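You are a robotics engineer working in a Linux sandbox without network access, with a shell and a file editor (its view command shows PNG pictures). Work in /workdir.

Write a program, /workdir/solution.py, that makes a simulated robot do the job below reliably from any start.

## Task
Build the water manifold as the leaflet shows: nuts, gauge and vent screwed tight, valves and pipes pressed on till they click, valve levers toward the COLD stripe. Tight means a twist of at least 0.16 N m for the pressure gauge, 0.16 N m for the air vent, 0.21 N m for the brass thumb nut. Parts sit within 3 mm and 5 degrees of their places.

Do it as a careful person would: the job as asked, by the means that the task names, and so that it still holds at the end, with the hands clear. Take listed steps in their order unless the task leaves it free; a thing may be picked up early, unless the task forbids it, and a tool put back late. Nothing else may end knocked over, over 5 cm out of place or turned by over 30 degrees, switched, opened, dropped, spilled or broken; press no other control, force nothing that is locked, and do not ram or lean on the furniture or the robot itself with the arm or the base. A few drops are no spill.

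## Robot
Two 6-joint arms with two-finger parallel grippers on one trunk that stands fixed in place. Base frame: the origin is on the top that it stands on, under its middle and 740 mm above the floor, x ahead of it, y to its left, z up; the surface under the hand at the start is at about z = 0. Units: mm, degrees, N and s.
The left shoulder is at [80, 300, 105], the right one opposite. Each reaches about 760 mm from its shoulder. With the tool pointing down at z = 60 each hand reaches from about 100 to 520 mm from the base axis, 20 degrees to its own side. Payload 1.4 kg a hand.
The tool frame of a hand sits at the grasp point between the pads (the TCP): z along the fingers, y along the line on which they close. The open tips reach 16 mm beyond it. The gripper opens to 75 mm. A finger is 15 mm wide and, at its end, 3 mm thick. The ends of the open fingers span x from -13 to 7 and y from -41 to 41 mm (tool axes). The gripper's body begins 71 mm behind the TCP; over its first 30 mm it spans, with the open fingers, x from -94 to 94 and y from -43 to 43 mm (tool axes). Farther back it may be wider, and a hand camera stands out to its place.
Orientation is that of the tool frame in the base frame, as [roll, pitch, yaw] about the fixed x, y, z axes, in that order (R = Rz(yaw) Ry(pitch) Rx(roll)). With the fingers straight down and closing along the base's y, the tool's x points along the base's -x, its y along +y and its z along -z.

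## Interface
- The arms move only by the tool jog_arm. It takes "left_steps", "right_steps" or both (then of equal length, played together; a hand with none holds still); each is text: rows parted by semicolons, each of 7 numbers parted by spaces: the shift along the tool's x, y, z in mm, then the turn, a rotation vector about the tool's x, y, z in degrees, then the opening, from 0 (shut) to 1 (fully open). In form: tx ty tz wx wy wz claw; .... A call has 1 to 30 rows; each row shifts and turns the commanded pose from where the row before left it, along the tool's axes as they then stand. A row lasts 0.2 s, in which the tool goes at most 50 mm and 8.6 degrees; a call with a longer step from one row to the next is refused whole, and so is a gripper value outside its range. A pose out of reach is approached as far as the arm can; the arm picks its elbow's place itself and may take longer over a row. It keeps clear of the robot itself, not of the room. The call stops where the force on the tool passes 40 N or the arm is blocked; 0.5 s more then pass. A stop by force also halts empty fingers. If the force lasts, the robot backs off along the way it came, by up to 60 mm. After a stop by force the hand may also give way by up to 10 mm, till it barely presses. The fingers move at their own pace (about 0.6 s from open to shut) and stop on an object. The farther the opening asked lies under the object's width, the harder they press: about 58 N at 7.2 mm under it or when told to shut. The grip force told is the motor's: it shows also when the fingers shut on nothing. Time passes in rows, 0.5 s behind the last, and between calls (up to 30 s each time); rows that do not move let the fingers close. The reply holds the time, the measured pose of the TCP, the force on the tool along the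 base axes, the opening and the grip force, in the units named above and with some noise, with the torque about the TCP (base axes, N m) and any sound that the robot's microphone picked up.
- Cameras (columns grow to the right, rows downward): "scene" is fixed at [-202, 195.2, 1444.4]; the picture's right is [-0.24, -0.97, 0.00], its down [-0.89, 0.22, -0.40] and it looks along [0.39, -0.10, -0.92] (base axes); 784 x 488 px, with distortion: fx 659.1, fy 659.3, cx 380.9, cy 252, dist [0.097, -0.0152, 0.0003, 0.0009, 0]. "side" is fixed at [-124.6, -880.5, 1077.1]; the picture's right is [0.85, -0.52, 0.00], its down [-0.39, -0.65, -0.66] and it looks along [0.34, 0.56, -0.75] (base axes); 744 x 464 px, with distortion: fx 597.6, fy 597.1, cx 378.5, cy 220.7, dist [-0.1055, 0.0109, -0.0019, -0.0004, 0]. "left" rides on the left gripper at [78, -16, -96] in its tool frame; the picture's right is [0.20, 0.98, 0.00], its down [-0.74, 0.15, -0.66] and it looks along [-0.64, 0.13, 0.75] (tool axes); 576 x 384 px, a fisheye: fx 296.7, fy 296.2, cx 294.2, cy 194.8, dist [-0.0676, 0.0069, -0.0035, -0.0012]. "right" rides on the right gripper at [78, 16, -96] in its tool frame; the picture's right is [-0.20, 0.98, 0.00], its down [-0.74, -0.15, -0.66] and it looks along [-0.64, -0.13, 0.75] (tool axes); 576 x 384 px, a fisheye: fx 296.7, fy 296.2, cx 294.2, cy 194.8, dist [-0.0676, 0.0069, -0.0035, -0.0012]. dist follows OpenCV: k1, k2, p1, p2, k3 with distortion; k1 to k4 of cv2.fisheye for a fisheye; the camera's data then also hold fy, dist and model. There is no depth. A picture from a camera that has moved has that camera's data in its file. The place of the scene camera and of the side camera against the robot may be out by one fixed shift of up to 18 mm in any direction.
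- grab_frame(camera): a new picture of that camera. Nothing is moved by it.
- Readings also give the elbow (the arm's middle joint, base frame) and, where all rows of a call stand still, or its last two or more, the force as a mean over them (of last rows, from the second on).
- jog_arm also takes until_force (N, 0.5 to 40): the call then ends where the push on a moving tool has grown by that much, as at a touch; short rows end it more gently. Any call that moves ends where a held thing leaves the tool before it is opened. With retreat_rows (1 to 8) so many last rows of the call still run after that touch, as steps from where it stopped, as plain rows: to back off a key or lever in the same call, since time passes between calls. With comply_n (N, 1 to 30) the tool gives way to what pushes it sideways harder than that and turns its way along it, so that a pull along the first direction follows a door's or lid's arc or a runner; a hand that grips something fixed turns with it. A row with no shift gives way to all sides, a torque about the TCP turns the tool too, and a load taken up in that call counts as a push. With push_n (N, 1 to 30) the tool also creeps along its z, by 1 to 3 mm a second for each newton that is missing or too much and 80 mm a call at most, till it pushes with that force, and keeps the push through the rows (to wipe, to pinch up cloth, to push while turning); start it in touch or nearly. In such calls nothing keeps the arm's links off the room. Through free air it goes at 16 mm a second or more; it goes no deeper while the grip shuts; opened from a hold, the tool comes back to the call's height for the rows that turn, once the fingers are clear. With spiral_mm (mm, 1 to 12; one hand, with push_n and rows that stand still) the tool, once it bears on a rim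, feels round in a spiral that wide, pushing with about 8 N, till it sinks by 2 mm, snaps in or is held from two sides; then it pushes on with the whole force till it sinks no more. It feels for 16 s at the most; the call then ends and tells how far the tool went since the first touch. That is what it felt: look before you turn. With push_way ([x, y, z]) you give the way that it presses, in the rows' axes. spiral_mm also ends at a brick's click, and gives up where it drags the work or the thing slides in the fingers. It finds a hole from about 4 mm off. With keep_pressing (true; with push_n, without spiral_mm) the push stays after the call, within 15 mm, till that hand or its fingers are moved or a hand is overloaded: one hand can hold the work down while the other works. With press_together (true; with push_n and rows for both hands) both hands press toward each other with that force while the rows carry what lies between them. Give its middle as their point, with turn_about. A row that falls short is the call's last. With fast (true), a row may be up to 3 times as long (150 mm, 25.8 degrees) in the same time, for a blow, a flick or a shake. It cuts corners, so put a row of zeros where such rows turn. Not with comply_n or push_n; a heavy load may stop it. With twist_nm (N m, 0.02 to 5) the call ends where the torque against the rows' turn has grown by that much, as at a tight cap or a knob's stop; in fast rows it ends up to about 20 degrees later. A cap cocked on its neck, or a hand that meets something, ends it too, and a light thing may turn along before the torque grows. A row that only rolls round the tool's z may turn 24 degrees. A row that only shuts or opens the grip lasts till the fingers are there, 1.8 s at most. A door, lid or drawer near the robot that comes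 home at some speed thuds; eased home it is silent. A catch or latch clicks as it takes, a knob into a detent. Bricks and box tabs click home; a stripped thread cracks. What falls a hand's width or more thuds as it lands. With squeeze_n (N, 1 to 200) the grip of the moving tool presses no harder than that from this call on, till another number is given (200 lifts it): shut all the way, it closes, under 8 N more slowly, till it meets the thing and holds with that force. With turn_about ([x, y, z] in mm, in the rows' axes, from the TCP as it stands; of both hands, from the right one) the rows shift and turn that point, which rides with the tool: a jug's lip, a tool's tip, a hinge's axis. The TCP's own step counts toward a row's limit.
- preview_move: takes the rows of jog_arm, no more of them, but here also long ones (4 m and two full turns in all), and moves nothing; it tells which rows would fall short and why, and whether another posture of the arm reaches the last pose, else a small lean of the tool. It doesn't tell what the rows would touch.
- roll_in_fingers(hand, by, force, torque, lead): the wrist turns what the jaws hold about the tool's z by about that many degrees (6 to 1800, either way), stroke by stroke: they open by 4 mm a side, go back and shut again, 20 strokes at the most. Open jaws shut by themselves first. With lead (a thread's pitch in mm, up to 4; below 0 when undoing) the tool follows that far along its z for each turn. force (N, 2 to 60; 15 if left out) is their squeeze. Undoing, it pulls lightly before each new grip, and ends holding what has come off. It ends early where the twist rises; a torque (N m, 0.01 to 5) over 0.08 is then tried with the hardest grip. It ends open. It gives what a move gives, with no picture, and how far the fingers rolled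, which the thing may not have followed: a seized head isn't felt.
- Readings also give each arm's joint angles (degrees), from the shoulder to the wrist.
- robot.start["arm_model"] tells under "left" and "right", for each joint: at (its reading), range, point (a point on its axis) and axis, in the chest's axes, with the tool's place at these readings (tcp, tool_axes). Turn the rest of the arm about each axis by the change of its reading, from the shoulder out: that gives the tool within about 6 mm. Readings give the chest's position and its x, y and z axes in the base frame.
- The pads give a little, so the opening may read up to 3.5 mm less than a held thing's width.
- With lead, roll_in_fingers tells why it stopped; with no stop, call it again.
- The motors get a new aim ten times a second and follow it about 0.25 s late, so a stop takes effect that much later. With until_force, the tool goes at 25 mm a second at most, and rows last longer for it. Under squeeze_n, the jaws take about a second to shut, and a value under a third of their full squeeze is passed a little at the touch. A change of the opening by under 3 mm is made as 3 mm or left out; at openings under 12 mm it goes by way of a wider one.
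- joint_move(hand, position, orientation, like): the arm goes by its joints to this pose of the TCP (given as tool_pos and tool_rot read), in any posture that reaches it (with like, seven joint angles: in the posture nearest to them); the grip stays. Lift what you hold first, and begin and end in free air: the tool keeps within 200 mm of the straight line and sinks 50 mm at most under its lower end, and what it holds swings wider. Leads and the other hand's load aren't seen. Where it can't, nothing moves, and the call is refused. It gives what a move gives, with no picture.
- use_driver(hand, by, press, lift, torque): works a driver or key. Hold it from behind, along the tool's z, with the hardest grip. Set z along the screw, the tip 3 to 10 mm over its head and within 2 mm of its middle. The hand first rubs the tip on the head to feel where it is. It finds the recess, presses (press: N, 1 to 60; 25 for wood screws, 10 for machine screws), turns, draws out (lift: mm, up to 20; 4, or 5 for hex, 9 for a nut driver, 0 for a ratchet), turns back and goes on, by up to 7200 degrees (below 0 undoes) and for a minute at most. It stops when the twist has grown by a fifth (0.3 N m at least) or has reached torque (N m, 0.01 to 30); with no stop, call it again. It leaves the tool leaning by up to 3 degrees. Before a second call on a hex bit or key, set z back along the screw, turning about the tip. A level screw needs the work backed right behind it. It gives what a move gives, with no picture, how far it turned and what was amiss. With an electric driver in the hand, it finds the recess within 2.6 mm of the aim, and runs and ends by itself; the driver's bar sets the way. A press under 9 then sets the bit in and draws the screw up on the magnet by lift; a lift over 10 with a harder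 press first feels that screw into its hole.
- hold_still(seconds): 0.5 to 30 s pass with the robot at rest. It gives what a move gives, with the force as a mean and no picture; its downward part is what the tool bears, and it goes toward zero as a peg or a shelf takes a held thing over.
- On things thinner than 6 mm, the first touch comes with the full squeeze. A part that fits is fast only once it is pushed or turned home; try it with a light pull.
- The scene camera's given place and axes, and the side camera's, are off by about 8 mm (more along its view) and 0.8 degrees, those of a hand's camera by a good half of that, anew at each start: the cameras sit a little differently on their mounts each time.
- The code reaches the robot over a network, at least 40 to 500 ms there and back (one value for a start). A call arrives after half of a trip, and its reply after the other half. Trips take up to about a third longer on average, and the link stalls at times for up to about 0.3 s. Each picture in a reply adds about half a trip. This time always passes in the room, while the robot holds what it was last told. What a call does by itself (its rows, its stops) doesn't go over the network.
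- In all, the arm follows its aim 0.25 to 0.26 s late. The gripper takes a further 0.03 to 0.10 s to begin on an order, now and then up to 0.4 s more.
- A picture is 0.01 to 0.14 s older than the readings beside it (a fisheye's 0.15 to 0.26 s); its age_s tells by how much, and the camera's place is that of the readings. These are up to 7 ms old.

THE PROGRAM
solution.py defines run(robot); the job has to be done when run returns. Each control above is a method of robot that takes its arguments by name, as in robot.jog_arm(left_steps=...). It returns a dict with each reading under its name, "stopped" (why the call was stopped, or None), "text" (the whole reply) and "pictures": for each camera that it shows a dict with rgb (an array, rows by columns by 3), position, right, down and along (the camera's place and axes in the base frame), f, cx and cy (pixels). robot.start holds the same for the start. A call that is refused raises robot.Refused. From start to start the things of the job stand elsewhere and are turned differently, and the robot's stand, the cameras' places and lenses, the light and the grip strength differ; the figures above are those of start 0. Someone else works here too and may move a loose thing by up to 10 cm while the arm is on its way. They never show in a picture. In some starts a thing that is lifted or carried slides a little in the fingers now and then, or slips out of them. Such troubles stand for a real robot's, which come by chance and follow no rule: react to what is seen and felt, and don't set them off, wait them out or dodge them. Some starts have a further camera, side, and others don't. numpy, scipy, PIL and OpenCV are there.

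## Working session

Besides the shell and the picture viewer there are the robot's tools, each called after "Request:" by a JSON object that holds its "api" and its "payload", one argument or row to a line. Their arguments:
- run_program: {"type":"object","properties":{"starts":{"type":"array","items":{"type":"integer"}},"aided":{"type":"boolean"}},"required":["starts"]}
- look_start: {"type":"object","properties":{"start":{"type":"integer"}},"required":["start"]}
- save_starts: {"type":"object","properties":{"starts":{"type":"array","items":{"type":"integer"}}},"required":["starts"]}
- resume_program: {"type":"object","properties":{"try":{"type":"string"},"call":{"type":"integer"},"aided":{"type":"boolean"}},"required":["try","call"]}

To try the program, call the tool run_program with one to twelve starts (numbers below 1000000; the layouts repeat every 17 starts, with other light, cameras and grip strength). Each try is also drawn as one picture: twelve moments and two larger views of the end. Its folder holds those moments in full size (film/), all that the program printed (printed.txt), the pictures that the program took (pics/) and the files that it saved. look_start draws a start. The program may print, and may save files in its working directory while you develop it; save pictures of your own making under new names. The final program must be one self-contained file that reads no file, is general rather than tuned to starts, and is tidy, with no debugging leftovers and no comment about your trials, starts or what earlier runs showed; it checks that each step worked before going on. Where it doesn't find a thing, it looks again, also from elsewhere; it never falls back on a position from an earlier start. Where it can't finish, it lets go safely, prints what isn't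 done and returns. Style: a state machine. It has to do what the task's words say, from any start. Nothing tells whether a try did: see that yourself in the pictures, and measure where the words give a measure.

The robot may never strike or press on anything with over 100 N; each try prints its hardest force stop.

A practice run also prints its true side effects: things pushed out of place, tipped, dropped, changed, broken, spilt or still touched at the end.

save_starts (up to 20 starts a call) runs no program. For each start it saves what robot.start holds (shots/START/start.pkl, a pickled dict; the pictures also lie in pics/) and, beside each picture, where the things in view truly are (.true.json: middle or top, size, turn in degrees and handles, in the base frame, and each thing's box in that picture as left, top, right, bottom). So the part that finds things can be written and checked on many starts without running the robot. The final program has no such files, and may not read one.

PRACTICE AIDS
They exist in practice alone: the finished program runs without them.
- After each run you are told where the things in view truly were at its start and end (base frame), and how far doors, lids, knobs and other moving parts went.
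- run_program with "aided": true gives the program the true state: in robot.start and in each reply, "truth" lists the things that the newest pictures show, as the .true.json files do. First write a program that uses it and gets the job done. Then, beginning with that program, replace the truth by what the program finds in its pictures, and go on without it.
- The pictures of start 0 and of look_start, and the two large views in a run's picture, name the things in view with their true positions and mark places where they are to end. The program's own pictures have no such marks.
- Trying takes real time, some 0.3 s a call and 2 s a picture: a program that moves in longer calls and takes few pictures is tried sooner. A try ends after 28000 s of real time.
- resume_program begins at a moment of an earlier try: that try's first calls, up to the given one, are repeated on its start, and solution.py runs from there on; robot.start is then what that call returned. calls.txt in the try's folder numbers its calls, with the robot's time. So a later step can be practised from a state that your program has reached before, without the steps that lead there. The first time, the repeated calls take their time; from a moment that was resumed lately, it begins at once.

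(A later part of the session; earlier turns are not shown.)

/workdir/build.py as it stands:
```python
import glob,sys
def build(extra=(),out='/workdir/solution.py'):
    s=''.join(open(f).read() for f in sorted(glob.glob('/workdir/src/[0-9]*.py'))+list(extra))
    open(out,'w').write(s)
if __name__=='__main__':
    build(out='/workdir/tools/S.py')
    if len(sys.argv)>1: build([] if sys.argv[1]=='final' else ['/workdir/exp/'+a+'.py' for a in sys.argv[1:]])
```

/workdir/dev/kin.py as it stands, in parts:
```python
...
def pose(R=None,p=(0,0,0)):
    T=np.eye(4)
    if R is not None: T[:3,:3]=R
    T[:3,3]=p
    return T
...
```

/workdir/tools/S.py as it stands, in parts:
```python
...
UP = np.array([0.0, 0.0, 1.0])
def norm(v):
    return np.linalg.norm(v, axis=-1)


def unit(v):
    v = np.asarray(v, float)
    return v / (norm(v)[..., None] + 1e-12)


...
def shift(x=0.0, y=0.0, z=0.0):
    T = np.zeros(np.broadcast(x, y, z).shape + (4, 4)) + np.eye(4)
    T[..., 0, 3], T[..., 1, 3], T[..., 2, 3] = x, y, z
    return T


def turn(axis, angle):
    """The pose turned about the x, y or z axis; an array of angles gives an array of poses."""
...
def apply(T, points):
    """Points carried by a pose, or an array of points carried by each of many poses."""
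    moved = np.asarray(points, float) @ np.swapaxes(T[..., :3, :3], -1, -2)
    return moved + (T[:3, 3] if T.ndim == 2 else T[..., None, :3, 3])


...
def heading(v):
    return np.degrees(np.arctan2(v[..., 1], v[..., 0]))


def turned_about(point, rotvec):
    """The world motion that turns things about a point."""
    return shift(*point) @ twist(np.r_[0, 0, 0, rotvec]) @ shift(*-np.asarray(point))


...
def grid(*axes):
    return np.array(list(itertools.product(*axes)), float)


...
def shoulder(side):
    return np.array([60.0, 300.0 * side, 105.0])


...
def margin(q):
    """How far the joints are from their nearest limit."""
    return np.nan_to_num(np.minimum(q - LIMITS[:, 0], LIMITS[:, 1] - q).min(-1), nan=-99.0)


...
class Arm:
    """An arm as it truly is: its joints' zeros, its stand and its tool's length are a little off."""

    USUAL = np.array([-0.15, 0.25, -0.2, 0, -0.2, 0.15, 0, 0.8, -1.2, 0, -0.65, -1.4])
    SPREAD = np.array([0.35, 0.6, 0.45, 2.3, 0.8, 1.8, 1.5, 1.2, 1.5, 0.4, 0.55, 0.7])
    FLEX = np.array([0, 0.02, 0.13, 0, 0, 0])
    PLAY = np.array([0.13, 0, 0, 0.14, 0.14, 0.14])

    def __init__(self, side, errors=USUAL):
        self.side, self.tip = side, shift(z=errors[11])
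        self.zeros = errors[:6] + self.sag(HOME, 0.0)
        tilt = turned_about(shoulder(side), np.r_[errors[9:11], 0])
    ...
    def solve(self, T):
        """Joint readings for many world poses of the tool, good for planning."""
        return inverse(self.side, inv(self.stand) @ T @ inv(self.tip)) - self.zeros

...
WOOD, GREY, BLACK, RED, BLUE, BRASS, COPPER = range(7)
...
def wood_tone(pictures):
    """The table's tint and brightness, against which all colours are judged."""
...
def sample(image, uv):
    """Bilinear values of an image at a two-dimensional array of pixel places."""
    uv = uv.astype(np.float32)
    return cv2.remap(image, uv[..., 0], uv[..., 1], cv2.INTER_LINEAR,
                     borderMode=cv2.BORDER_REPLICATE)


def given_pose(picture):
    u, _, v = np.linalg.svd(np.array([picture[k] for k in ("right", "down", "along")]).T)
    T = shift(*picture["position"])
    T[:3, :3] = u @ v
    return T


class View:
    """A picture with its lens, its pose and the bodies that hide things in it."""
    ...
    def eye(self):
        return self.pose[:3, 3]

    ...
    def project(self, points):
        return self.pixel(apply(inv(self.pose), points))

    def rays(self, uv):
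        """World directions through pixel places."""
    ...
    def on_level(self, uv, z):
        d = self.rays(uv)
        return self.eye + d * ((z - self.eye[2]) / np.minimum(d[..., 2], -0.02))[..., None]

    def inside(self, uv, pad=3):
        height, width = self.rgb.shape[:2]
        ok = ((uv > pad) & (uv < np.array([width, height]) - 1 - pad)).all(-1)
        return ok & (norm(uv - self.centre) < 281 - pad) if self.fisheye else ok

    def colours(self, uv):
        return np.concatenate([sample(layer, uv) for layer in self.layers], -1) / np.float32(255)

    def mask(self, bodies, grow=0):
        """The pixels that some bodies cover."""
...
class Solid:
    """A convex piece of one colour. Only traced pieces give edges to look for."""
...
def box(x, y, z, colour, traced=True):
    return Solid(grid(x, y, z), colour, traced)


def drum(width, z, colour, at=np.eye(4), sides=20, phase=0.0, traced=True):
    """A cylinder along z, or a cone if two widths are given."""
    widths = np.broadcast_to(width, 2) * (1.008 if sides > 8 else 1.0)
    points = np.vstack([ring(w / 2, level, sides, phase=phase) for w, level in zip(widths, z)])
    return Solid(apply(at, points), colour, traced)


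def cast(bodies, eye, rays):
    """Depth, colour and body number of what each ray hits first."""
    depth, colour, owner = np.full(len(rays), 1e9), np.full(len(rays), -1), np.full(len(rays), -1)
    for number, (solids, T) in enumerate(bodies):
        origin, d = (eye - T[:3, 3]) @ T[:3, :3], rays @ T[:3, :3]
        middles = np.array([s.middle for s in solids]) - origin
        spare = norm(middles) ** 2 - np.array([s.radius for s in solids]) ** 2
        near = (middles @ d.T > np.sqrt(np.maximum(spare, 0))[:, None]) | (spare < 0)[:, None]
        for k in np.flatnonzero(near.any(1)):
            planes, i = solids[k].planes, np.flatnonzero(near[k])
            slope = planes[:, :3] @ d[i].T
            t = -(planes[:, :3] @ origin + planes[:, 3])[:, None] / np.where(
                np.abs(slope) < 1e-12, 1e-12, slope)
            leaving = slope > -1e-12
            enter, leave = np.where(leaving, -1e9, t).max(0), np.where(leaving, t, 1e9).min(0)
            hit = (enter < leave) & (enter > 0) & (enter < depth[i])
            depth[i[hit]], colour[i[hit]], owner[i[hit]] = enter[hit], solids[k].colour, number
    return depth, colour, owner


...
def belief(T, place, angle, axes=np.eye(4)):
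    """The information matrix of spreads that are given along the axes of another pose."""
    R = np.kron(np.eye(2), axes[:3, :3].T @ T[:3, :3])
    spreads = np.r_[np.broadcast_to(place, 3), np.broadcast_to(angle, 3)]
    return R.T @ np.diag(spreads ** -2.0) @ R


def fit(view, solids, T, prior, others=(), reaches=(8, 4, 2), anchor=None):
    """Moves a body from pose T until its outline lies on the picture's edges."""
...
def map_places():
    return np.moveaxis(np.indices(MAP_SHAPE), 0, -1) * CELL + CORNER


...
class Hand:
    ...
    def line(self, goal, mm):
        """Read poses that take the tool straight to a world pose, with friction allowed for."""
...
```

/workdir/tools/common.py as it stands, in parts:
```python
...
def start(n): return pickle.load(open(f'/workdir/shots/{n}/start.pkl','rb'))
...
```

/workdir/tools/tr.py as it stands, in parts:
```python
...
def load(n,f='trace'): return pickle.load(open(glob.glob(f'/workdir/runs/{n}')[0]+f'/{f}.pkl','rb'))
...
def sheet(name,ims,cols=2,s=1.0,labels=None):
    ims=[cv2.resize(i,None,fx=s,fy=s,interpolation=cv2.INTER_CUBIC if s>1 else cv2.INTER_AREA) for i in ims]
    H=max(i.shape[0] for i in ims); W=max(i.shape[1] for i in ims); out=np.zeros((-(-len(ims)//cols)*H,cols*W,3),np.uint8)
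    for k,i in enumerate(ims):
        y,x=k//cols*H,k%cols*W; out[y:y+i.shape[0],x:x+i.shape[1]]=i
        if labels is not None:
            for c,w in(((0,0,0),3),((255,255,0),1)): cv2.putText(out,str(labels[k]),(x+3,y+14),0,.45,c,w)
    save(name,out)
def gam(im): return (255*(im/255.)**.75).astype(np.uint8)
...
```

View /workdir/v/a.png

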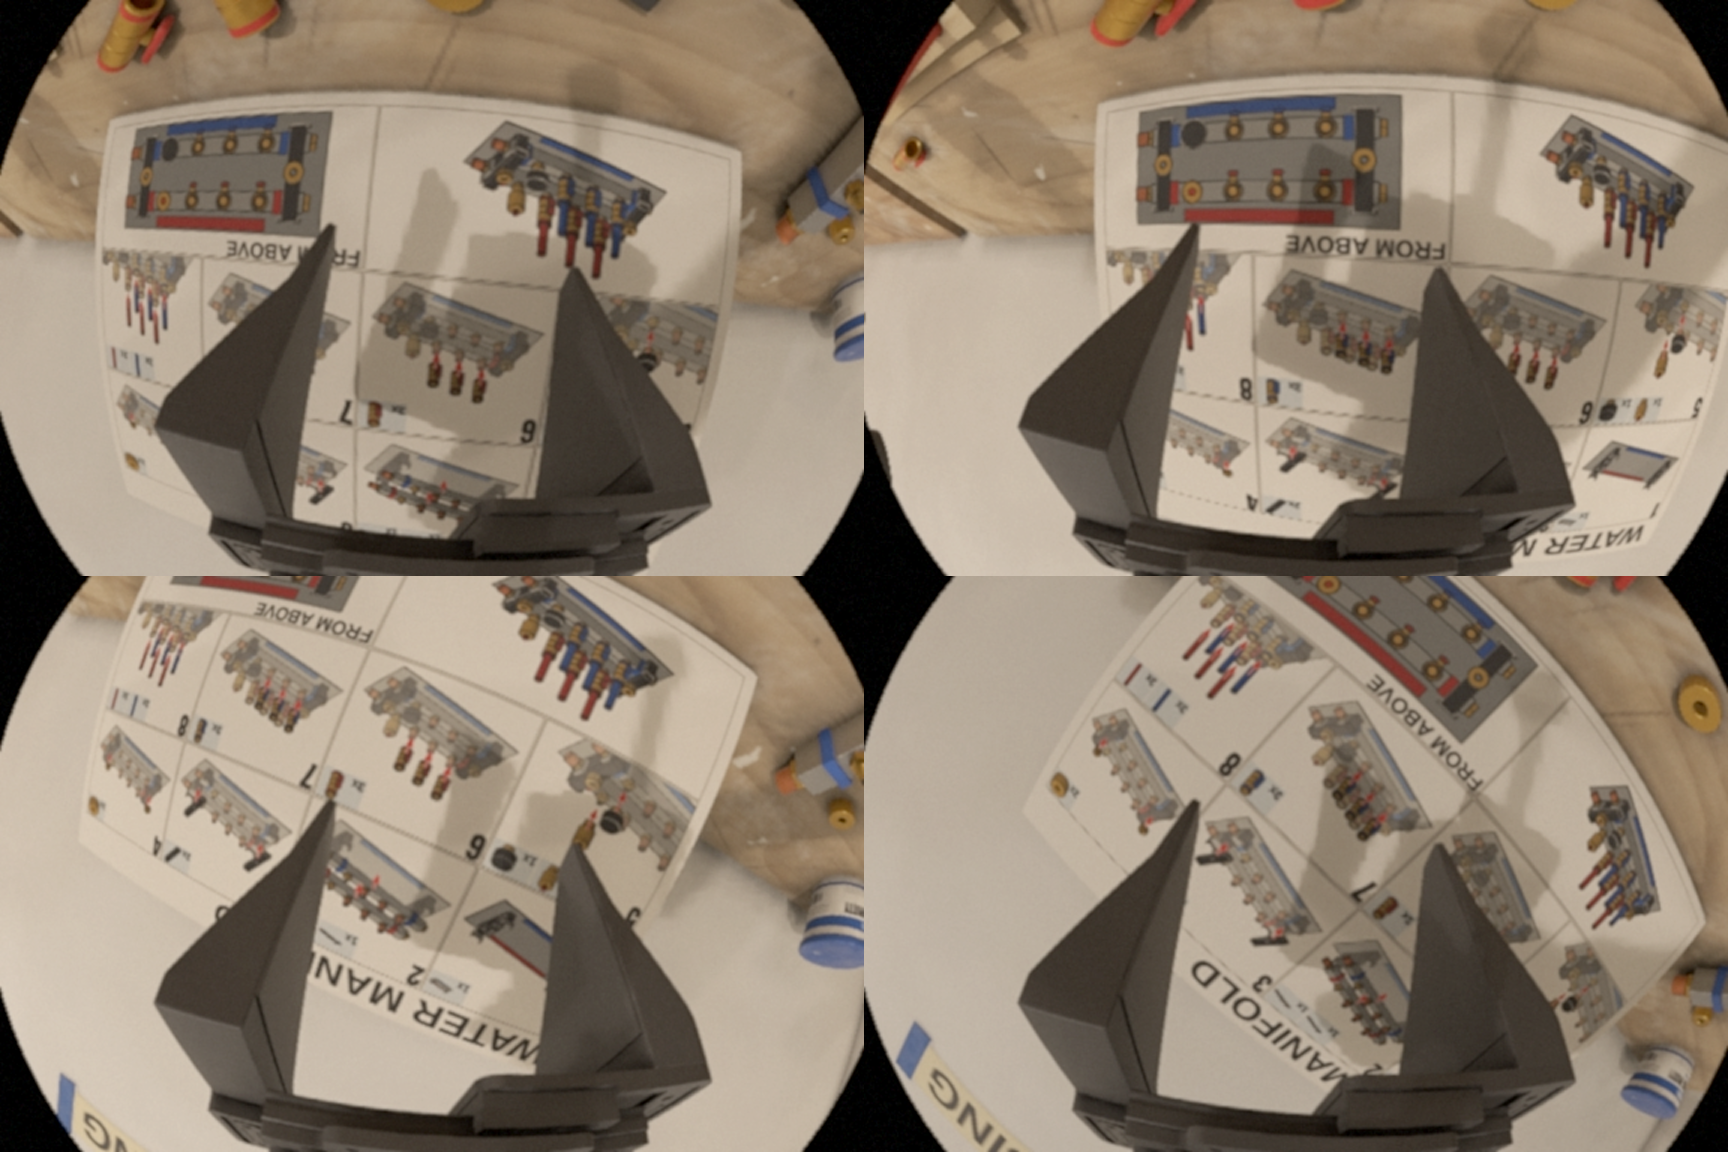

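View /workdir/v/b.png

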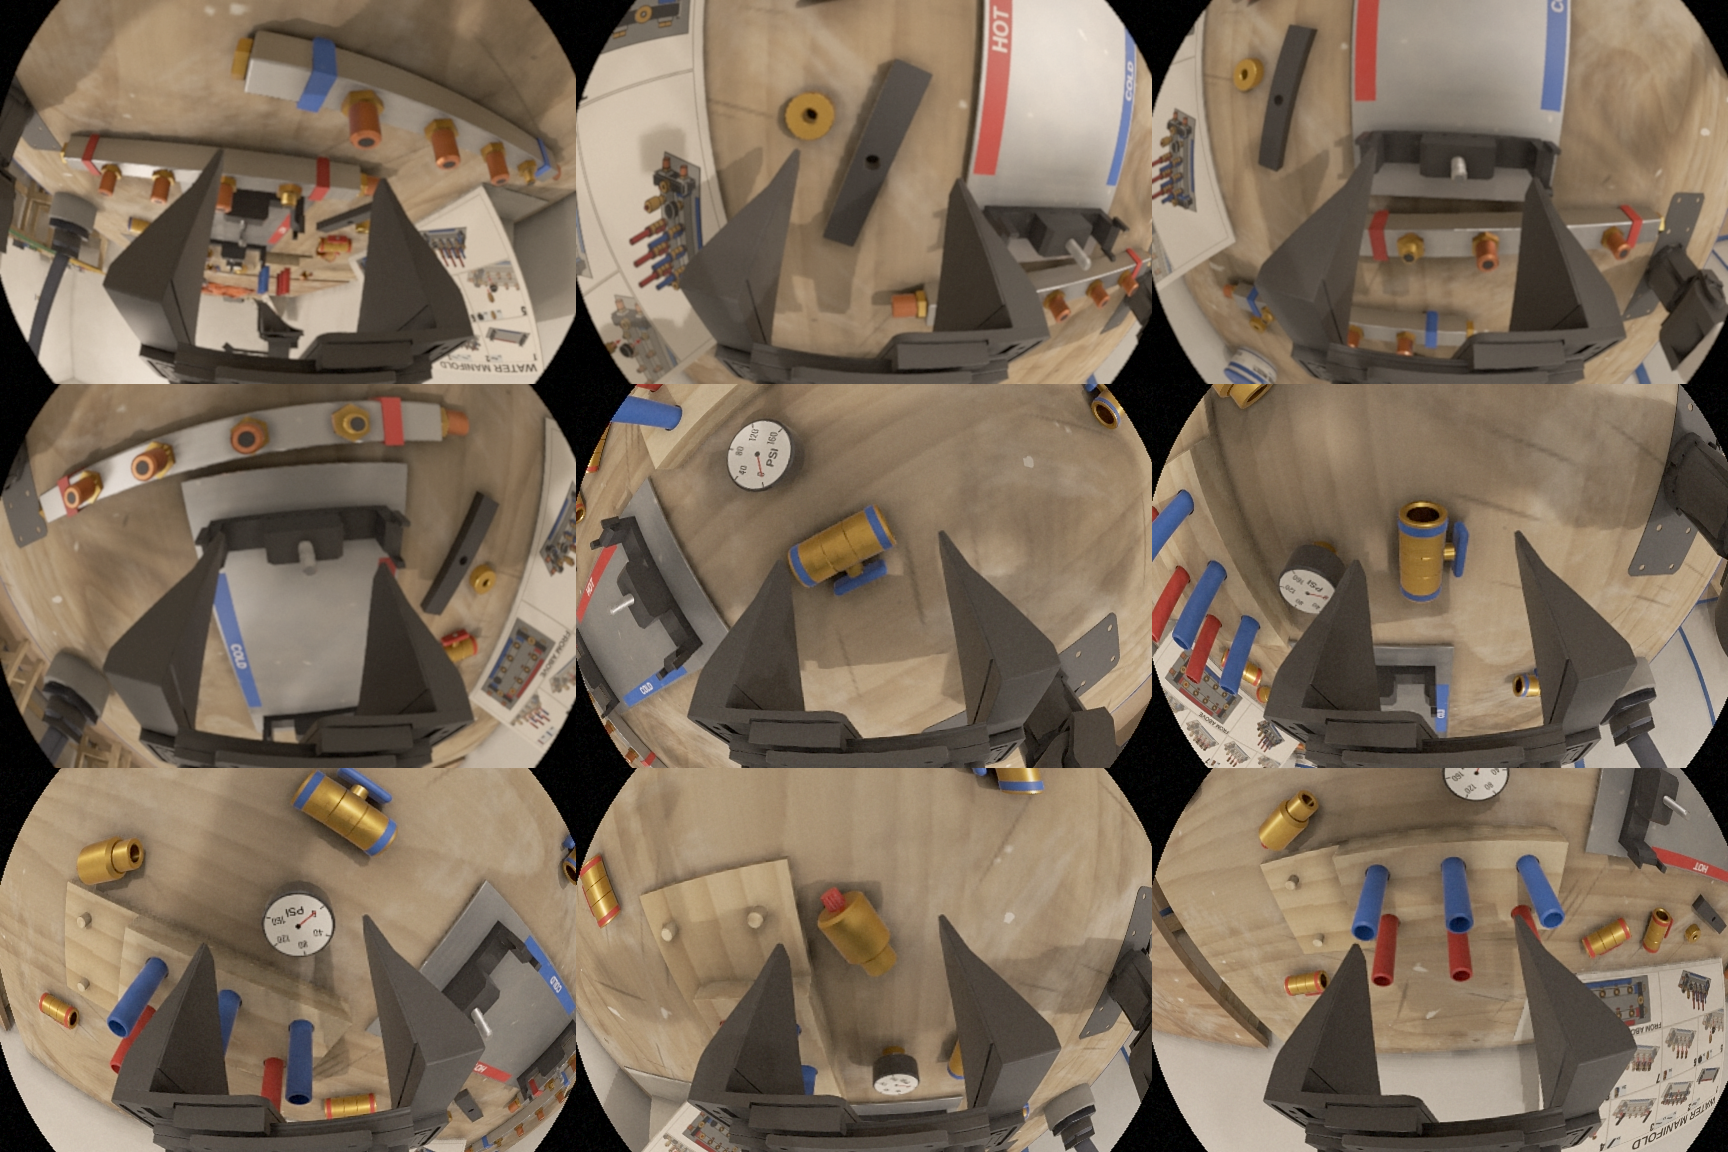

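```bash
cd /workdir/tools && cat > reach.py <<'E'
from tr import *
import json
def truth(n): return json.load(open(f'/workdir/shots/{n}/pics/000_scene.true.json'))['things']
def mintilt(P,stroke=0):
    best={}
    for s in (1,-1):
        arm=Arm(s); out=heading(P-shoulder(s))
        for tilt in range(0,61,5):
            yaw=np.arange(-180,180,10.)
            if tilt==0: T=shift(*P)@turn('z',yaw)@turn('y',180)
            else: T=np.concatenate([shift(*P)@turn('z',yaw)@turn('y',180-tilt)@turn('z',f) for f in (0,)])
            ok=margin(arm.solve(T))>2.5
            k=stroke//10
            run=np.array([np.roll(ok,-i)[:k+1].all() for i in range(len(ok))])
            if run.any(): best[s]=tilt;break
    return min(best.values()) if best else 99
for n in range(17):
    t=[x for x in truth(n) if 'backplate' in x['name']][0]; T=shift(*t['centre'][:2],0)@turn('z',t['yaw'])
    nuts=[mintilt(apply(T,(x,0,72)),90) for x in(-128,128)]
    scr=[mintilt(apply(T,(84,y,85)),90) for y in(-37.5,37.5)]
    val=[mintilt(apply(T,(x,y,100))) for x in(-84,-28,28) for y in(-37.5,37.5)]
    pip=[mintilt(apply(T,(x,y,150))) for x in(-84,-28,28) for y in(-37.5,37.5)]
    print(n,t['centre'][:2],t['yaw'],'nuts',nuts,'g/v',scr,'valves',val,'pipes',pip)
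E
python reach.py
```

```text
0 [319.0, 36.0] -92.0 nuts [0, 0] g/v [0, 0] valves [0, 0, 0, 0, 0, 0] pipes [0, 0, 0, 0, 0, 10]
1 [301.0, 95.0] -89.0 nuts [0, 0] g/v [0, 0] valves [0, 0, 0, 0, 0, 0] pipes [0, 0, 0, 0, 0, 0]
2 [325.0, 50.0] -90.0 nuts [0, 0] g/v [0, 0] valves [0, 0, 0, 0, 0, 0] pipes [0, 0, 0, 0, 0, 10]
3 [320.0, -328.0] 179.0 nuts [0, 0] g/v [0, 0] valves [0, 0, 0, 0, 0, 0] pipes [0, 0, 0, 0, 0, 0]
4 [330.0, 104.0] -89.0 nuts [0, 0] g/v [0, 0] valves [0, 0, 0, 0, 0, 0] pipes [0, 0, 0, 0, 0, 0]
5 [380.0, 117.0] -66.0 nuts [0, 10] g/v [0, 10] valves [0, 0, 0, 0, 0, 0] pipes [0, 0, 0, 0, 0, 10]
6 [325.0, 100.0] -90.0 nuts [0, 0] g/v [0, 0] valves [0, 0, 0, 0, 0, 0] pipes [0, 0, 0, 0, 0, 0]
7 [335.0, -190.0] -177.0 nuts [0, 0] g/v [0, 0] valves [0, 0, 0, 0, 0, 0] pipes [10, 0, 0, 0, 0, 0]
8 [165.0, 30.0] 92.0 nuts [0, 0] g/v [0, 0] valves [0, 0, 0, 0, 0, 0] pipes [0, 0, 0, 0, 0, 0]
9 [272.0, 107.0] 88.0 nuts [0, 0] g/v [0, 0] valves [0, 0, 0, 0, 0, 0] pipes [0, 0, 0, 0, 0, 0]
10 [278.0, 193.0] 111.0 nuts [0, 0] g/v [0, 0] valves [0, 0, 0, 0, 0, 0] pipes [0, 0, 0, 0, 0, 0]
11 [353.0, 177.0] -16.0 nuts [0, 5] g/v [0, 0] valves [0, 0, 0, 0, 0, 0] pipes [0, 0, 0, 0, 0, 0]
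12 [327.0, 31.0] -88.0 nuts [0, 0] g/v [0, 0] valves [0, 0, 0, 0, 0, 0] pipes [0, 0, 0, 10, 0, 15]
13 [235.0, 14.0] -52.0 nuts [0, 0] g/v [0, 0] valves [0, 0, 0, 0, 0, 0] pipes [0, 0, 0, 0, 0, 0]
14 [298.0, -16.0] 2.0 nuts [0, 10] g/v [0, 0] valves [0, 0, 0, 0, 0, 0] pipes [0, 0, 0, 0, 0, 0]
15 [325.0, 50.0] -90.0 nuts [0, 0] g/v [0, 0] valves [0, 0, 0, 0, 0, 0] pipes [0, 0, 0, 0, 0, 10]
16 [298.0, 33.0] -92.0 nuts [0, 0] g/v [0, 0] valves [0, 0, 0, 0, 0, 0] pipes [0, 0, 0, 0, 0, 10]
```

```bash
cd /workdir && cat > src/04_parts.py <<'E'


# ------------------------------------------------------------------------------------- parts

ALONG_X, ALONG_Y = turn("y", 90), turn("x", -90)
SADDLE_X, BAR_Y, SADDLE_FLOOR, STUD_TOP = 128.0, 37.5, 16.0, 67.0
STUB_XS, NIPPLE_X = (-84.0, -28.0, 28.0), 84.0
FINGER_SECTIONS = ((16, 5.0, 5.8, -4.0, 0.0, 2.8), (12.5, 8.5, 5.6, -9.6, 0.2, 3.8),
                   (-8.4, 10.3, 5.4, -27.7, 0.8, 7.5), (-21.2, 6.0, 5.6, -39.7, 1.8, 12.3),
                   (-48, 6.1, 5.5, -63.9, 3.5, 23.8), (-62, 8.0, 7.5, -70.0, 3.5, 45.0))


def finger_corners(opening, s):
    """The four corners of each section of one finger, in the tool's frame."""
    return np.array([[(front, s * (opening / 2 + inner), z), (edge, s * (opening / 2 + outer), z),
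                      (back, s * (opening / 2 + inner + 2), z), (back, s * (opening / 2 + inner), z)]
                     for z, front, edge, back, inner, outer in FINGER_SECTIONS])


@functools.cache
def gripper_solids(opening):
    solids = [box((-94, 2), (-48, 48), (-100, -60), BLACK, traced=False)]
    for s in (-1, 1):
        solids += [Solid(np.vstack(pair), BLACK, traced=k < 4)
                   for k, pair in enumerate(itertools.pairwise(finger_corners(opening, s)))]
    return solids


def grips(point, spins, tilts, width, depth=6.0, cost=0.0):
    """Grips round a point of a part, from above its z axis or tilted about the closing line.

    The point lies between the pads, by the given depth beyond the TCP.
    """
    spin, tilt = grid(spins, tilts).T
    poses = shift(*point) @ turn("z", spin) @ turn("y", 180 - tilt) @ shift(1.0, 0.0, -depth)
    return [(T, width, cost) for T in poses]


class Kind:
    """A sort of part: its shape, the ways it can lie and be gripped, and the turns that don't matter.

    A rest is its pose when it lies at the table's origin. Marks are the places of its colours by
    which it is first noticed.
    """

    def __init__(self, name, solids, rests, marks, holds=(), spins=1, flip=None, yaw_step=15):
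        self.name, self.solids, self.rests, self.marks = name, solids, rests, marks
        self.round, self.yaw_step = spins > 2, yaw_step
        corners = np.vstack([solid.points for solid in solids])
        self.middle = (corners.min(0) + corners.max(0)) / 2
        self.radius = norm(corners - self.middle).max()
        self.symmetries = turn("z", np.arange(spins) * 360 / spins)
        if flip is not None:
            over = turned_about(self.middle * UP, 180 * np.array(flip))
            self.symmetries = np.concatenate([self.symmetries, self.symmetries @ over])
        self.grips, self.widths, self.grip_costs = (np.array([hold[k] for hold in holds]) for k in range(3))
        self.skin = Skin(solids, np.clip(self.radius / 11, 2.2, 5.0))
        self.hull = thinned(np.vstack([corners, self.skin.points]), 9.0)


def lying(height, middle, roll=0.0):
    """The rest of a part whose z axis lies level, along the table's x."""
    return shift(z=height) @ turn("x", roll) @ ALONG_X @ shift(z=-middle)


def plate_kind():
    """The plate's x runs toward the inlets and its y toward the HOT stripe."""
    solids = [box((-169.5, 169.5), (-77.8, 77.8), (5, 6), GREY),
              box((-95, 95), (59.1, 75), (6, 6.3), RED),
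              box((-95, 95), (-75, -59.1), (6, 6.3), BLUE)]
    for x in (-SADDLE_X, SADDLE_X):
        def prism(section):
            return Solid([(x + dx, y, z) for dx in (-10.9, 10.9) for y, z in section], BLACK)

        block = (23.6, SADDLE_FLOOR), (23.6, 36), (19.6, 40)
        post = (51.4, SADDLE_FLOOR), (51.4, 36), (55.5, 40), (61.8, 40), (61.8, SADDLE_FLOOR)
        solids += [box((x - 10.9, x + 10.9), (-61.8, 61.8), (6, SADDLE_FLOOR), BLACK),
                   prism([(s * y, z) for s in (-1, 1) for y, z in block]),
                   drum(8, (40, STUD_TOP), GREY, shift(x))]
        for s in (-1, 1):
            solids.append(prism([(s * y, z) for y, z in post]))
            solids += [box((x + k * 12, x + k * 15.8), (s * 56.3, s * 61.8), (30, 49.7), BLACK)
                       for k in (-1, 1)]
    return Kind("plate", solids, [np.eye(4)], [(RED, (0, 67, 6)), (BLUE, (0, -67, 6))], yaw_step=3)


def bar_kind(colour):
    axis = shift(z=15.2) @ ALONG_X
    solids = [box((-145.3, 145.3), (-12.4, 12.4), (2.6, 27.3), WOOD, traced=False),
              box((-145.3, 145.3), (-12.4, 12.4), (27.3, 27.8), GREY),
              drum(24.3, (-153.9, -145.3), BRASS, axis, 6), drum(24.3, (145.3, 151.2), BRASS, axis, 6),
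              drum(18.2, (151.2, 172.3), COPPER, axis), drum(11.6, (34.6, 43), BRASS, shift(NIPPLE_X))]
    solids += [box((s * 104.1, s * 115.8), (-14.9, 14.9), (0, 30.3), colour) for s in (-1, 1)]
    solids += [drum(22.6, (27.8, 34.6), BRASS, shift(x), 6, 30) for x in (*STUB_XS, NIPPLE_X)]
    for x in STUB_XS:
        solids += [drum(15.7, (34.6, 52.6), COPPER, shift(x)), drum((15.7, 13), (52.6, 54), COPPER, shift(x)),
                   drum(8.4, (54, 54.2), BLACK, shift(x))]
    holds = [hold for x, cost in ((4, 0), (-22, 2), (30, 2), (-50, 6), (56, 6))
             for hold in grips((x, 0, 14), (0, 180), range(-30, 31, 10), 25, cost=cost)]
    rests = [np.eye(4), *(shift(z=15) @ turn("x", roll) @ shift(z=-15) for roll in (-90, 90))]
    return Kind(f"{NAMES[colour]} bar", solids, rests, [(colour, (x, 0, 25)) for x in (-110, 110)],
                holds, yaw_step=3)


def clamp_kind():
    solids = [box((-10.95, 10.95), (-60.8, 60.8), (0, 11.7), BLACK)]
    holds = [hold for y, cost in ((0, 0), (-18, 1), (18, 1), (-36, 4), (36, 4))
             for hold in grips((0, y, 6), (90,), range(-30, 31, 10), 22, depth=12.5, cost=cost)]
    rests = [np.eye(4), shift(z=11) @ ALONG_X @ shift(z=-6)]
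    rests += [shift(z=61 * np.sin(np.radians(lean))) @ turn("x", lean) for lean in (-30, -14, 14, 30)]
    return Kind("clamp", solids, rests, [(BLACK, (0, 0, 6))], holds, 2, (0, 1, 0), yaw_step=6)


def nut_kind():
    solids = [drum(27.2, (0.1, 13.9), BRASS), drum(7.5, (-0.1, 14.1), BLACK, traced=False)]
    holds = grips((0, 0, 7), (0,), (-20, -10, 0, 10, 20), 28, depth=11.5)
    return Kind("nut", solids, [np.eye(4), lying(14, 7)], [(BRASS, (0, 0, 7))], holds, 24, (0, 1, 0))


def gauge_kind():
    solids = [drum(21.5, (0, 14.6), BRASS), drum(39.2, (14.6, 34.6), BLACK), drum(36.3, (34.6, 34.8), GREY)]
    holds = (grips((0, 0, 26), (0,), range(-60, 61, 5), 40, depth=8)
             + grips((0, 0, 7), (0,), [s * tilt for s in (-1, 1) for tilt in range(120, 151, 5)], 22, depth=10))
    rests = [np.eye(4), lying(20, 24), shift(z=35) @ turn("y", 180)]
    return Kind("gauge", solids, rests, [(GREY, (0, 0, 35)), (BRASS, (0, 0, 7))], holds, 24)


def vent_kind():
    solids = [drum(20.8, (0, 15.2), BRASS), drum(29.4, (15.2, 43.6), BRASS),
              drum((29.4, 26.8), (43.6, 44.8), BRASS), drum(10.2, (44.8, 54.4), RED)]
    holds = grips((0, 0, 34), (0,), range(-60, 61, 5), 30)
    rests = [np.eye(4), lying(15, 28), shift(z=18) @ turn("y", 68) @ shift(z=-28),
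             shift(z=19) @ turn("y", 105) @ shift(z=-28)]
    return Kind("vent", solids, rests, [(BRASS, (0, 0, 26))], holds, 24)


def valve_kind(colour):
    """A valve is the same at both ends; its lever lies toward its -y."""
    solids = [drum(24.4, (0.7, 55.3), BRASS), drum(25.2, (2.4, 7.2), colour), drum(25.2, (48.8, 53.6), colour),
              drum(15, (0.6, 55.4), BLACK, traced=False), drum(9.7, (-19, -12), BRASS, shift(z=28) @ ALONG_Y, 12),
              Solid([(s * x, y, 28 + k * z) for s in (-1, 1) for k in (-1, 1) for y in (-24.2, -18.9)
                     for x, z in ((6, 13), (3.3, 15.7))], colour)]
    holds = (grips((0, 0, 44), (90, 270), range(-30, 31, 10), 25, depth=4)
             + grips((0, 0, 44), (70, 110, 250, 290), range(-30, 31, 10), 25, depth=4, cost=1)
             + grips((0, -6.2, 36), (0, 180), range(-60, 61, 5), 37.5, cost=2))
    return Kind(f"{NAMES[colour]} valve", solids, [np.eye(4), lying(12.5, 28, 15)], [(BRASS, (0, 0, 28))],
                holds, 1, (0, 1, 0))


def pipe_kind(colour):
    holds = grips((0, 0, 62), (0,), range(-60, 61, 10), 16, depth=4)
    return Kind(f"{NAMES[colour]} pipe", [drum(15.7, (0.1, 79.9), colour)], [np.eye(4), lying(8, 40)],
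                [(colour, (0, 0, 40))], holds, 24, (0, 1, 0), yaw_step=10)


NAMES = {RED: "red", BLUE: "blue"}
PLATE, CLAMP, NUT, GAUGE, VENT = plate_kind(), clamp_kind(), nut_kind(), gauge_kind(), vent_kind()
BARS, VALVES, PIPES = ({colour: make(colour) for colour in NAMES} for make in (bar_kind, valve_kind, pipe_kind))
E
python - <<'E'
import re
p='/workdir/src/02_arm.py'; s=open(p).read(); s=s.replace("0, 0.8, -1.2, 0,","0, 0.8, 1.8, 0,"); open(p,'w').write(s)
p='/workdir/src/01_geometry.py'; s=open(p).read()
s+='''

def thinned(points, spacing):
    """Some of the points, no two closer than the spacing, the outermost first."""
    points = points[np.argsort(-norm(points - points.mean(0)))]
    kept = []
    while len(points):
        kept.append(points[0])
        points = points[norm(points - points[0]) > spacing]
    return np.array(kept)
'''
open(p,'w').write(s)
p='/workdir/src/03_vision.py'; s=open(p).read()
s=s.replace('''def cast(bodies''','''class Skin:
    """Points spread evenly over the outside of some solids, with their normals and colours."""

    def __init__(self, solids, spacing):
        chance, found = np.random.default_rng(0), []
        for solid in solids:
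            a, b, c = np.moveaxis(solid.triangles, 1, 0)
            areas = np.cumsum(norm(np.cross(b - a, c - a))) / 2 / spacing ** 2
            weight = 2.0 if solid.colour in (GREY, WOOD) and areas[-1] > 300 else 1.0
            k = np.searchsorted(areas, np.arange(0.5, areas[-1], weight ** 3))
            shares = chance.dirichlet(np.ones(3), len(k))
            P, N = (solid.triangles[k] * shares[..., None]).sum(1), solid.normals[k]
            outside = np.all([((P + 0.6 * N) @ s.planes[:, :3].T + s.planes[:, 3]).max(1) > 0
                              for s in solids], 0)
            if solid.colour != WOOD:
                found.append(np.c_[P, N, np.full((len(k), 2), (solid.colour, weight ** 3 * spacing ** 2))][outside])
        found = np.vstack(found)
        self.points, self.normals, self.areas = found[:, :3], found[:, 3:6], found[:, 7]
        self.colours = found[:, 6].astype(int)


def cast(bodies''')
open(p,'w').write(s)
E
python build.py && cd tools && time python -c "
from S import *
for k in [PLATE,CLAMP,NUT,GAUGE,VENT,BARS[RED],VALVES[RED],PIPES[RED]]: print(k.name,len(k.skin.points),len(k.hull),len(k.grips),len(k.symmetries),k.middle,k.radius)
"; cat common.py | head -40
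```

```text
plate 1882 455 0 1 [ 0.  0. 36.] 189.06107478801658
clamp 347 63 35 4 [0.   0.   5.85] 62.05453246943369
nut 505 17 5 48 [0. 0. 7.] 15.34735147965277
gauge 1066 49 39 24 [ 0.   0.  17.4] 26.194868700568062
vent 766 46 25 24 [ 0.   0.  27.2] 29.150256984115938
red bar 568 130 70 1 [ 9.2  0.  27.1] 164.86361787853622
red valve 863 50 92 2 [ 0.     -5.7496 28.    ] 32.726005375541945
red pipe 317 37 13 48 [ 0.  0. 40.] 40.677050087733754
import pickle, json, numpy as np, cv2, glob, os
def start(n): return pickle.load(open(f'/workdir/shots/{n}/start.pkl','rb'))
def truth(n): return json.load(open(f'/workdir/shots/{n}/pics/000_scene.true.json'))['things']
def save(name,rgb,s=1,interp=cv2.INTER_CUBIC):
    if s!=1: rgb=cv2.resize(rgb,None,fx=s,fy=s,interpolation=interp)
    cv2.imwrite(f'/workdir/v/{name}.png',np.ascontiguousarray(rgb[...,::-1]) if rgb.ndim==3 else rgb)
def runlog(name): return pickle.load(open(glob.glob(f'/workdir/runs/{name}*/log.pkl')[0],'rb'))
def sheet(name,ims,cols=2,s=1.0,labels=None):
    ims=[cv2.resize(i,None,fx=s,fy=s,interpolation=cv2.INTER_CUBIC if s>1 else cv2.INTER_AREA) for i in ims]
    H=max(i.shape[0] for i in ims); W=max(i.shape[1] for i in ims)
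    rows=-(-len(ims)//cols); out=np.zeros((rows*H,cols*W,3),np.uint8)
    for k,i in enumerate(ims):
        y,x=k//cols*H,k%cols*W
        out[y:y+i.shape[0],x:x+i.shape[1]]=i
        if labels is not None:
            cv2.putText(out,str(labels[k]),(x+3,y+14),0,.45,(0,0,0),3); cv2.putText(out,str(labels[k]),(x+3,y+14),0,.45,(255,255,0),1)
    save(name,out)
import sys; sys.path.insert(0,'/workdir/dev')
from cam import *
np.set_printoptions(precision=2,suppress=True,linewidth=160)
from vis import *
PAL=np.array([[150,110,60],[170,170,170],[20,20,20],[255,0,0],[0,60,255],[255,220,0],[255,120,0]],np.float32)
def clsimg(v): return (v.cls@PAL).clip(0,255).astype(np.uint8)
def overlay(v,items,s=2,crop=None,gam=.75):
    im=cv2.resize((255*(v.rgb/255.)**gam).astype(np.uint8),None,fx=s,fy=s,interpolation=cv2.INTER_CUBIC)
    for it in items:
        if isinstance(it,dict): c,T=it['c'],it['T']; ok=(np.abs(it['e'])<1)&(it['w']>.1)
        else: c=contour(v,it[0],it[1],it[2] if len(it)>2 else (),2.); T=it[1]; ok=np.ones(len(c['P']),bool)
        for p,o in zip(v.project(apply(T,c['P'])),ok):
            x,y=((p+.5)*s-.5).round().astype(int); im[max(y-(s>2),0):y+1,max(x-(s>2),0):x+1]=(0,255,0) if o else (255,0,255)
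    if crop is not None: im=im[max(0,int(crop[1]*s)):int(crop[3]*s),max(0,int(crop[0]*s)):int(crop[2]*s)]
    return im
real	0m0.769s
user	0m0.644s
sys	0m0.116s
```

```bash
cd /workdir && cat > src/07_recognition.py <<'E'


# ------------------------------------------------------------------------------- recognition

class Evidence:
    """For each colour, how much each pixel of a view speaks for or against a part being there."""

    def __init__(self, view, hidden=None):
        chances = view.chances / np.float32(255)
        votes = 1.4 * chances - 0.4 - 0.6 * chances[..., WOOD, None]
        votes[..., GREY] += 0.5 * chances[..., WOOD] + 0.3 * chances[..., BLACK]
        pixels = np.moveaxis(np.indices(votes.shape[:2])[::-1], 0, -1)
        self.view, self.votes = view, votes
        self.open = view.inside(pixels, 1) & ~view.mask(view.cover, 4)
        self.hide(~self.open if hidden is None else ~self.open | hidden)

    def hide(self, mask):
        self.open &= ~mask
        self.votes[mask] = 0

    def seeds(self, colour, near=None, within=0.0):
        """Pixel places spread over the patches of one colour."""
        patch = ((self.votes[..., colour] > 0.2) & self.open).astype(np.uint8)
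        if colour in (BLACK, GREY, BRASS):
            patch = cv2.morphologyEx(patch, cv2.MORPH_CLOSE, np.ones((3, 3), np.uint8))
        count, labels, stats, centres = cv2.connectedComponentsWithStats(patch)
        places = self.view.on_level(centres[1:], 15.0)
        sizes = norm(places - self.view.eye) / self.view.focal[0]
        found = []
        for k in np.flatnonzero(stats[1:, 4] * sizes ** 2 > (50 if colour in NAMES else 200)):
            pixels = np.argwhere(labels == k + 1)[:, ::-1].astype(np.float32)
            parts = int(np.clip(len(pixels) * sizes[k] ** 2 / 900, 0, 8))
            found.append(centres[k + 1])
            if parts > 1:
                cv2.setRNGSeed(0)
                found += list(cv2.kmeans(pixels, parts, None, (3, 8, 1.0), 1, cv2.KMEANS_PP_CENTERS)[2])
        found = np.array(found, float).reshape(-1, 2)
        places = self.view.on_level(found, 15.0)
        ok = self.view.rays(found)[:, 2] < -0.3
        return found[ok if near is None else ok & (norm((places - near)[:, :2]) < within)]

    def weigh(self, kind, poses, offsets=np.zeros((1, 2)), most=220):
        """The area that speaks for each pose at each shift in the picture, and the area that shows."""
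        step = slice(None, None, max(1, len(kind.skin.points) // most))
        skin, view = kind.skin, self.view
        points = apply(poses, skin.points[step])
        facing = (skin.normals[step] @ np.swapaxes(poses[:, :3, :3], 1, 2) * unit(view.eye - points)).sum(-1)
        weights = np.maximum(facing, 0) * skin.areas[step] * step.step
        uv = (view.project(points)[:, None] + offsets[:, None] + 0.5).astype(np.int32)
        rows, columns = np.clip(uv[..., 1], 0, len(self.open) - 1), np.clip(uv[..., 0], 0, self.open.shape[1] - 1)
        votes = (self.votes[rows, columns, skin.colours[step]] * weights[:, None]).sum(-1)
        return votes, (self.open[rows, columns] * weights[:, None]).sum(-1), weights.sum(-1)

    def guess(self, kind, seed, mark, rest):
        """The best pose of one rest that puts a mark near a seed, and the share that speaks for it."""
        upright = abs(rest[2, 2]) > 0.99
        yaws = np.arange(0, 1 if kind.round and upright else 180 if kind is CLAMP else 360, kind.yaw_step)
        poses = turn("z", yaws) @ rest
        marks = apply(poses, [mark])[:, 0]
        place = self.view.on_level(seed, marks[0, 2])
        poses[:, :3, 3] += place - marks
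        stride = 5.0 * self.view.focal[0] / norm(place - self.view.eye)
        for offsets in (grid((-1, 0, 1), (-1, 0, 1)) * stride, grid(*[(-1.6, -1, -0.5, 0, 0.5, 1, 1.6)] * 2) * stride):
            votes, shown, whole = self.weigh(kind, poses, offsets)
            order = np.argsort(-votes.max(1))[:3]
            poses, (i, j) = poses[order], np.unravel_index(votes.argmax(), votes.shape)
        moved = self.view.on_level(seed + offsets[j], place[2]) - place
        return shift(*moved) @ poses[0], votes[i, j], votes[i, j] / max(shown[i, j], 0.6 * whole[i])


@dataclass(eq=False)
class Sighting:
    kind: Kind
    fit: Fit
    support: float
    share: float

    @property
    def worth(self):
        return self.support * self.fit.score


def resting_belief(kind, T, place=25.0, yaw=15.0):
    """What is known of a loose part's height and lean before it is looked at."""
    may_lean = kind in (CLAMP, VENT, GAUGE)
    return belief(T, (place, place, 5.0 if may_lean else 2.5), (*[8.0 if may_lean else 3.0] * 2, yaw))


def examine(evidence, kind, T, others=(), reaches=(10, 6, 3, 2)):
    """Fits a part's outline from a rough pose and weighs the colours where it ends up."""
    found = fit(evidence.view, kind.solids, T, resting_belief(kind, T), others, reaches)
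    votes, shown, whole = (float(x.flat[0]) for x in evidence.weigh(kind, found.pose[None], most=600))
    return Sighting(kind, found, votes, votes / max(shown, 0.6 * whole))


def recognise(evidence, kinds, others=(), near=None, within=0.0, fine=True):
    """All parts of these kinds that a view shows, the clearest first."""
    guesses = []
    for colour in {colour for kind in kinds for colour, _ in kind.marks}:
        for seed in evidence.seeds(colour, near, within):
            guesses += [(kind, *evidence.guess(kind, seed, mark, rest)) for kind in kinds
                        for c, mark in kind.marks if c == colour for rest in kind.rests]
    guesses = sorted((g for g in guesses if g[3] > 0.3), key=lambda g: -g[2] * g[3])
    found, others = [], list(others)
    while guesses:
        kind, T = guesses[0][:2]
        centre = apply(T, kind.middle)
        rivals = [g for g in guesses if norm(apply(g[1], g[0].middle) - centre) < 0.7 * kind.radius]
        guesses = [g for g in guesses if not any(g is rival for rival in rivals[:4])]
        best = max((examine(evidence, *g[:2], others, (10, 6, 3, 2) if fine else (3, 2)) for g in rivals[:4]),
                   key=lambda s: s.worth)
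        if best.share > 0.4 and best.fit.score > 0.35:
            found.append(best)
            others.append((best.kind.solids, best.fit.pose))
            evidence.hide(evidence.view.mask(others[-1:], 2))
            guesses = [g for g in guesses if evidence.weigh(g[0], g[1][None])[0][0, 0] > 0.5 * g[2]]
    return found
E
python build.py && cd tools && cat > t1.py <<'E'
from tr import *
import json,time
def truth(n): return json.load(open(f'/workdir/shots/{n}/pics/000_scene.true.json'))['things']
for n in range(17):
    st=pickle.load(open(f'/workdir/shots/{n}/start.pkl','rb')); p=st['pictures']['scene']
    v=View(p,given_pose(p),wood_tone([p['rgb']])); t0=time.time()
    f=recognise(Evidence(v),[PLATE],fine=False); t=[x for x in truth(n) if 'backplate' in x['name']][0]
    print(n,t['centre'][:2],t['yaw'],[(s.fit.pose[:3,3].round().tolist(),round(heading(s.fit.pose[:3,0])),round(s.share,2),round(s.fit.score,2)) for s in f],round(time.time()-t0,1))
E
python t1.py
```

```text
0 [319.0, 36.0] -92.0 [([305.0, 63.0, 1.0], -92, 0.82, 0.9)] 0.8
1 [301.0, 95.0] -89.0 [([302.0, 75.0, 0.0], -90, 0.79, 0.82)] 0.9
2 [325.0, 50.0] -90.0 [] 1.1
3 [320.0, -328.0] 179.0 [] 1.0
4 [330.0, 104.0] -89.0 [([340.0, 91.0, 2.0], -89, 0.83, 0.9)] 1.2
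5 [380.0, 117.0] -66.0 [] 0.7
6 [325.0, 100.0] -90.0 [] 1.7
7 [335.0, -190.0] -177.0 [([356.0, -187.0, 4.0], -178, 0.78, 0.87)] 1.2
8 [165.0, 30.0] 92.0 [([168.0, 36.0, 3.0], 92, 0.81, 0.88)] 1.0
9 [272.0, 107.0] 88.0 [] 1.2
10 [278.0, 193.0] 111.0 [] 0.8
11 [353.0, 177.0] -16.0 [([385.0, 172.0, -0.0], -17, 0.8, 0.87)] 1.1
12 [327.0, 31.0] -88.0 [([333.0, 50.0, -1.0], -87, 0.64, 0.54)] 1.2
13 [235.0, 14.0] -52.0 [] 1.2
14 [298.0, -16.0] 2.0 [([364.0, -40.0, 0.0], 2, 0.45, 0.41)] 0.7
15 [325.0, 50.0] -90.0 [([328.0, 36.0, -3.0], -89, 0.84, 0.92)] 1.2
16 [298.0, 33.0] -92.0 [([302.0, 16.0, 4.0], -93, 0.82, 0.93)] 1.3
```

```bash
cd /workdir/tools && cat >> tr.py <<'E'
import json
def truth(n): return json.load(open(f'/workdir/shots/{n%17}/pics/000_scene.true.json'))['things']
def start(n): return pickle.load(open(f'/workdir/shots/{n}/start.pkl','rb'))
PAL=np.array([[150,110,60],[190,190,190],[20,20,20],[255,0,0],[0,60,255],[255,220,0],[255,120,0]],np.float32)
def clsimg(v): return (v.chances/255.@PAL).clip(0,255).astype(np.uint8)
def ortho(v,im,z=0,step=1):
    P=map_places()[::step,::step]; uv=v.project(np.dstack([P,np.full(P.shape[:2],z)])); o=sample(im,uv); o[~v.inside(uv,0)]=0
    return o[::-1,::-1]
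E
python - <<'E'
from tr import *
ims=[];lab=[]
for n in (0,3,5,7,8,9,10,11,13,14):
    p=start(n)['pictures']['scene']; v=View(p,given_pose(p),wood_tone([p['rgb']]))
    ims+=[ortho(v,gam(v.rgb)),ortho(v,clsimg(v))]; lab+=[n,n]
sheet('a',ims,4,.55,lab)
E
```

```text
(no output)
```

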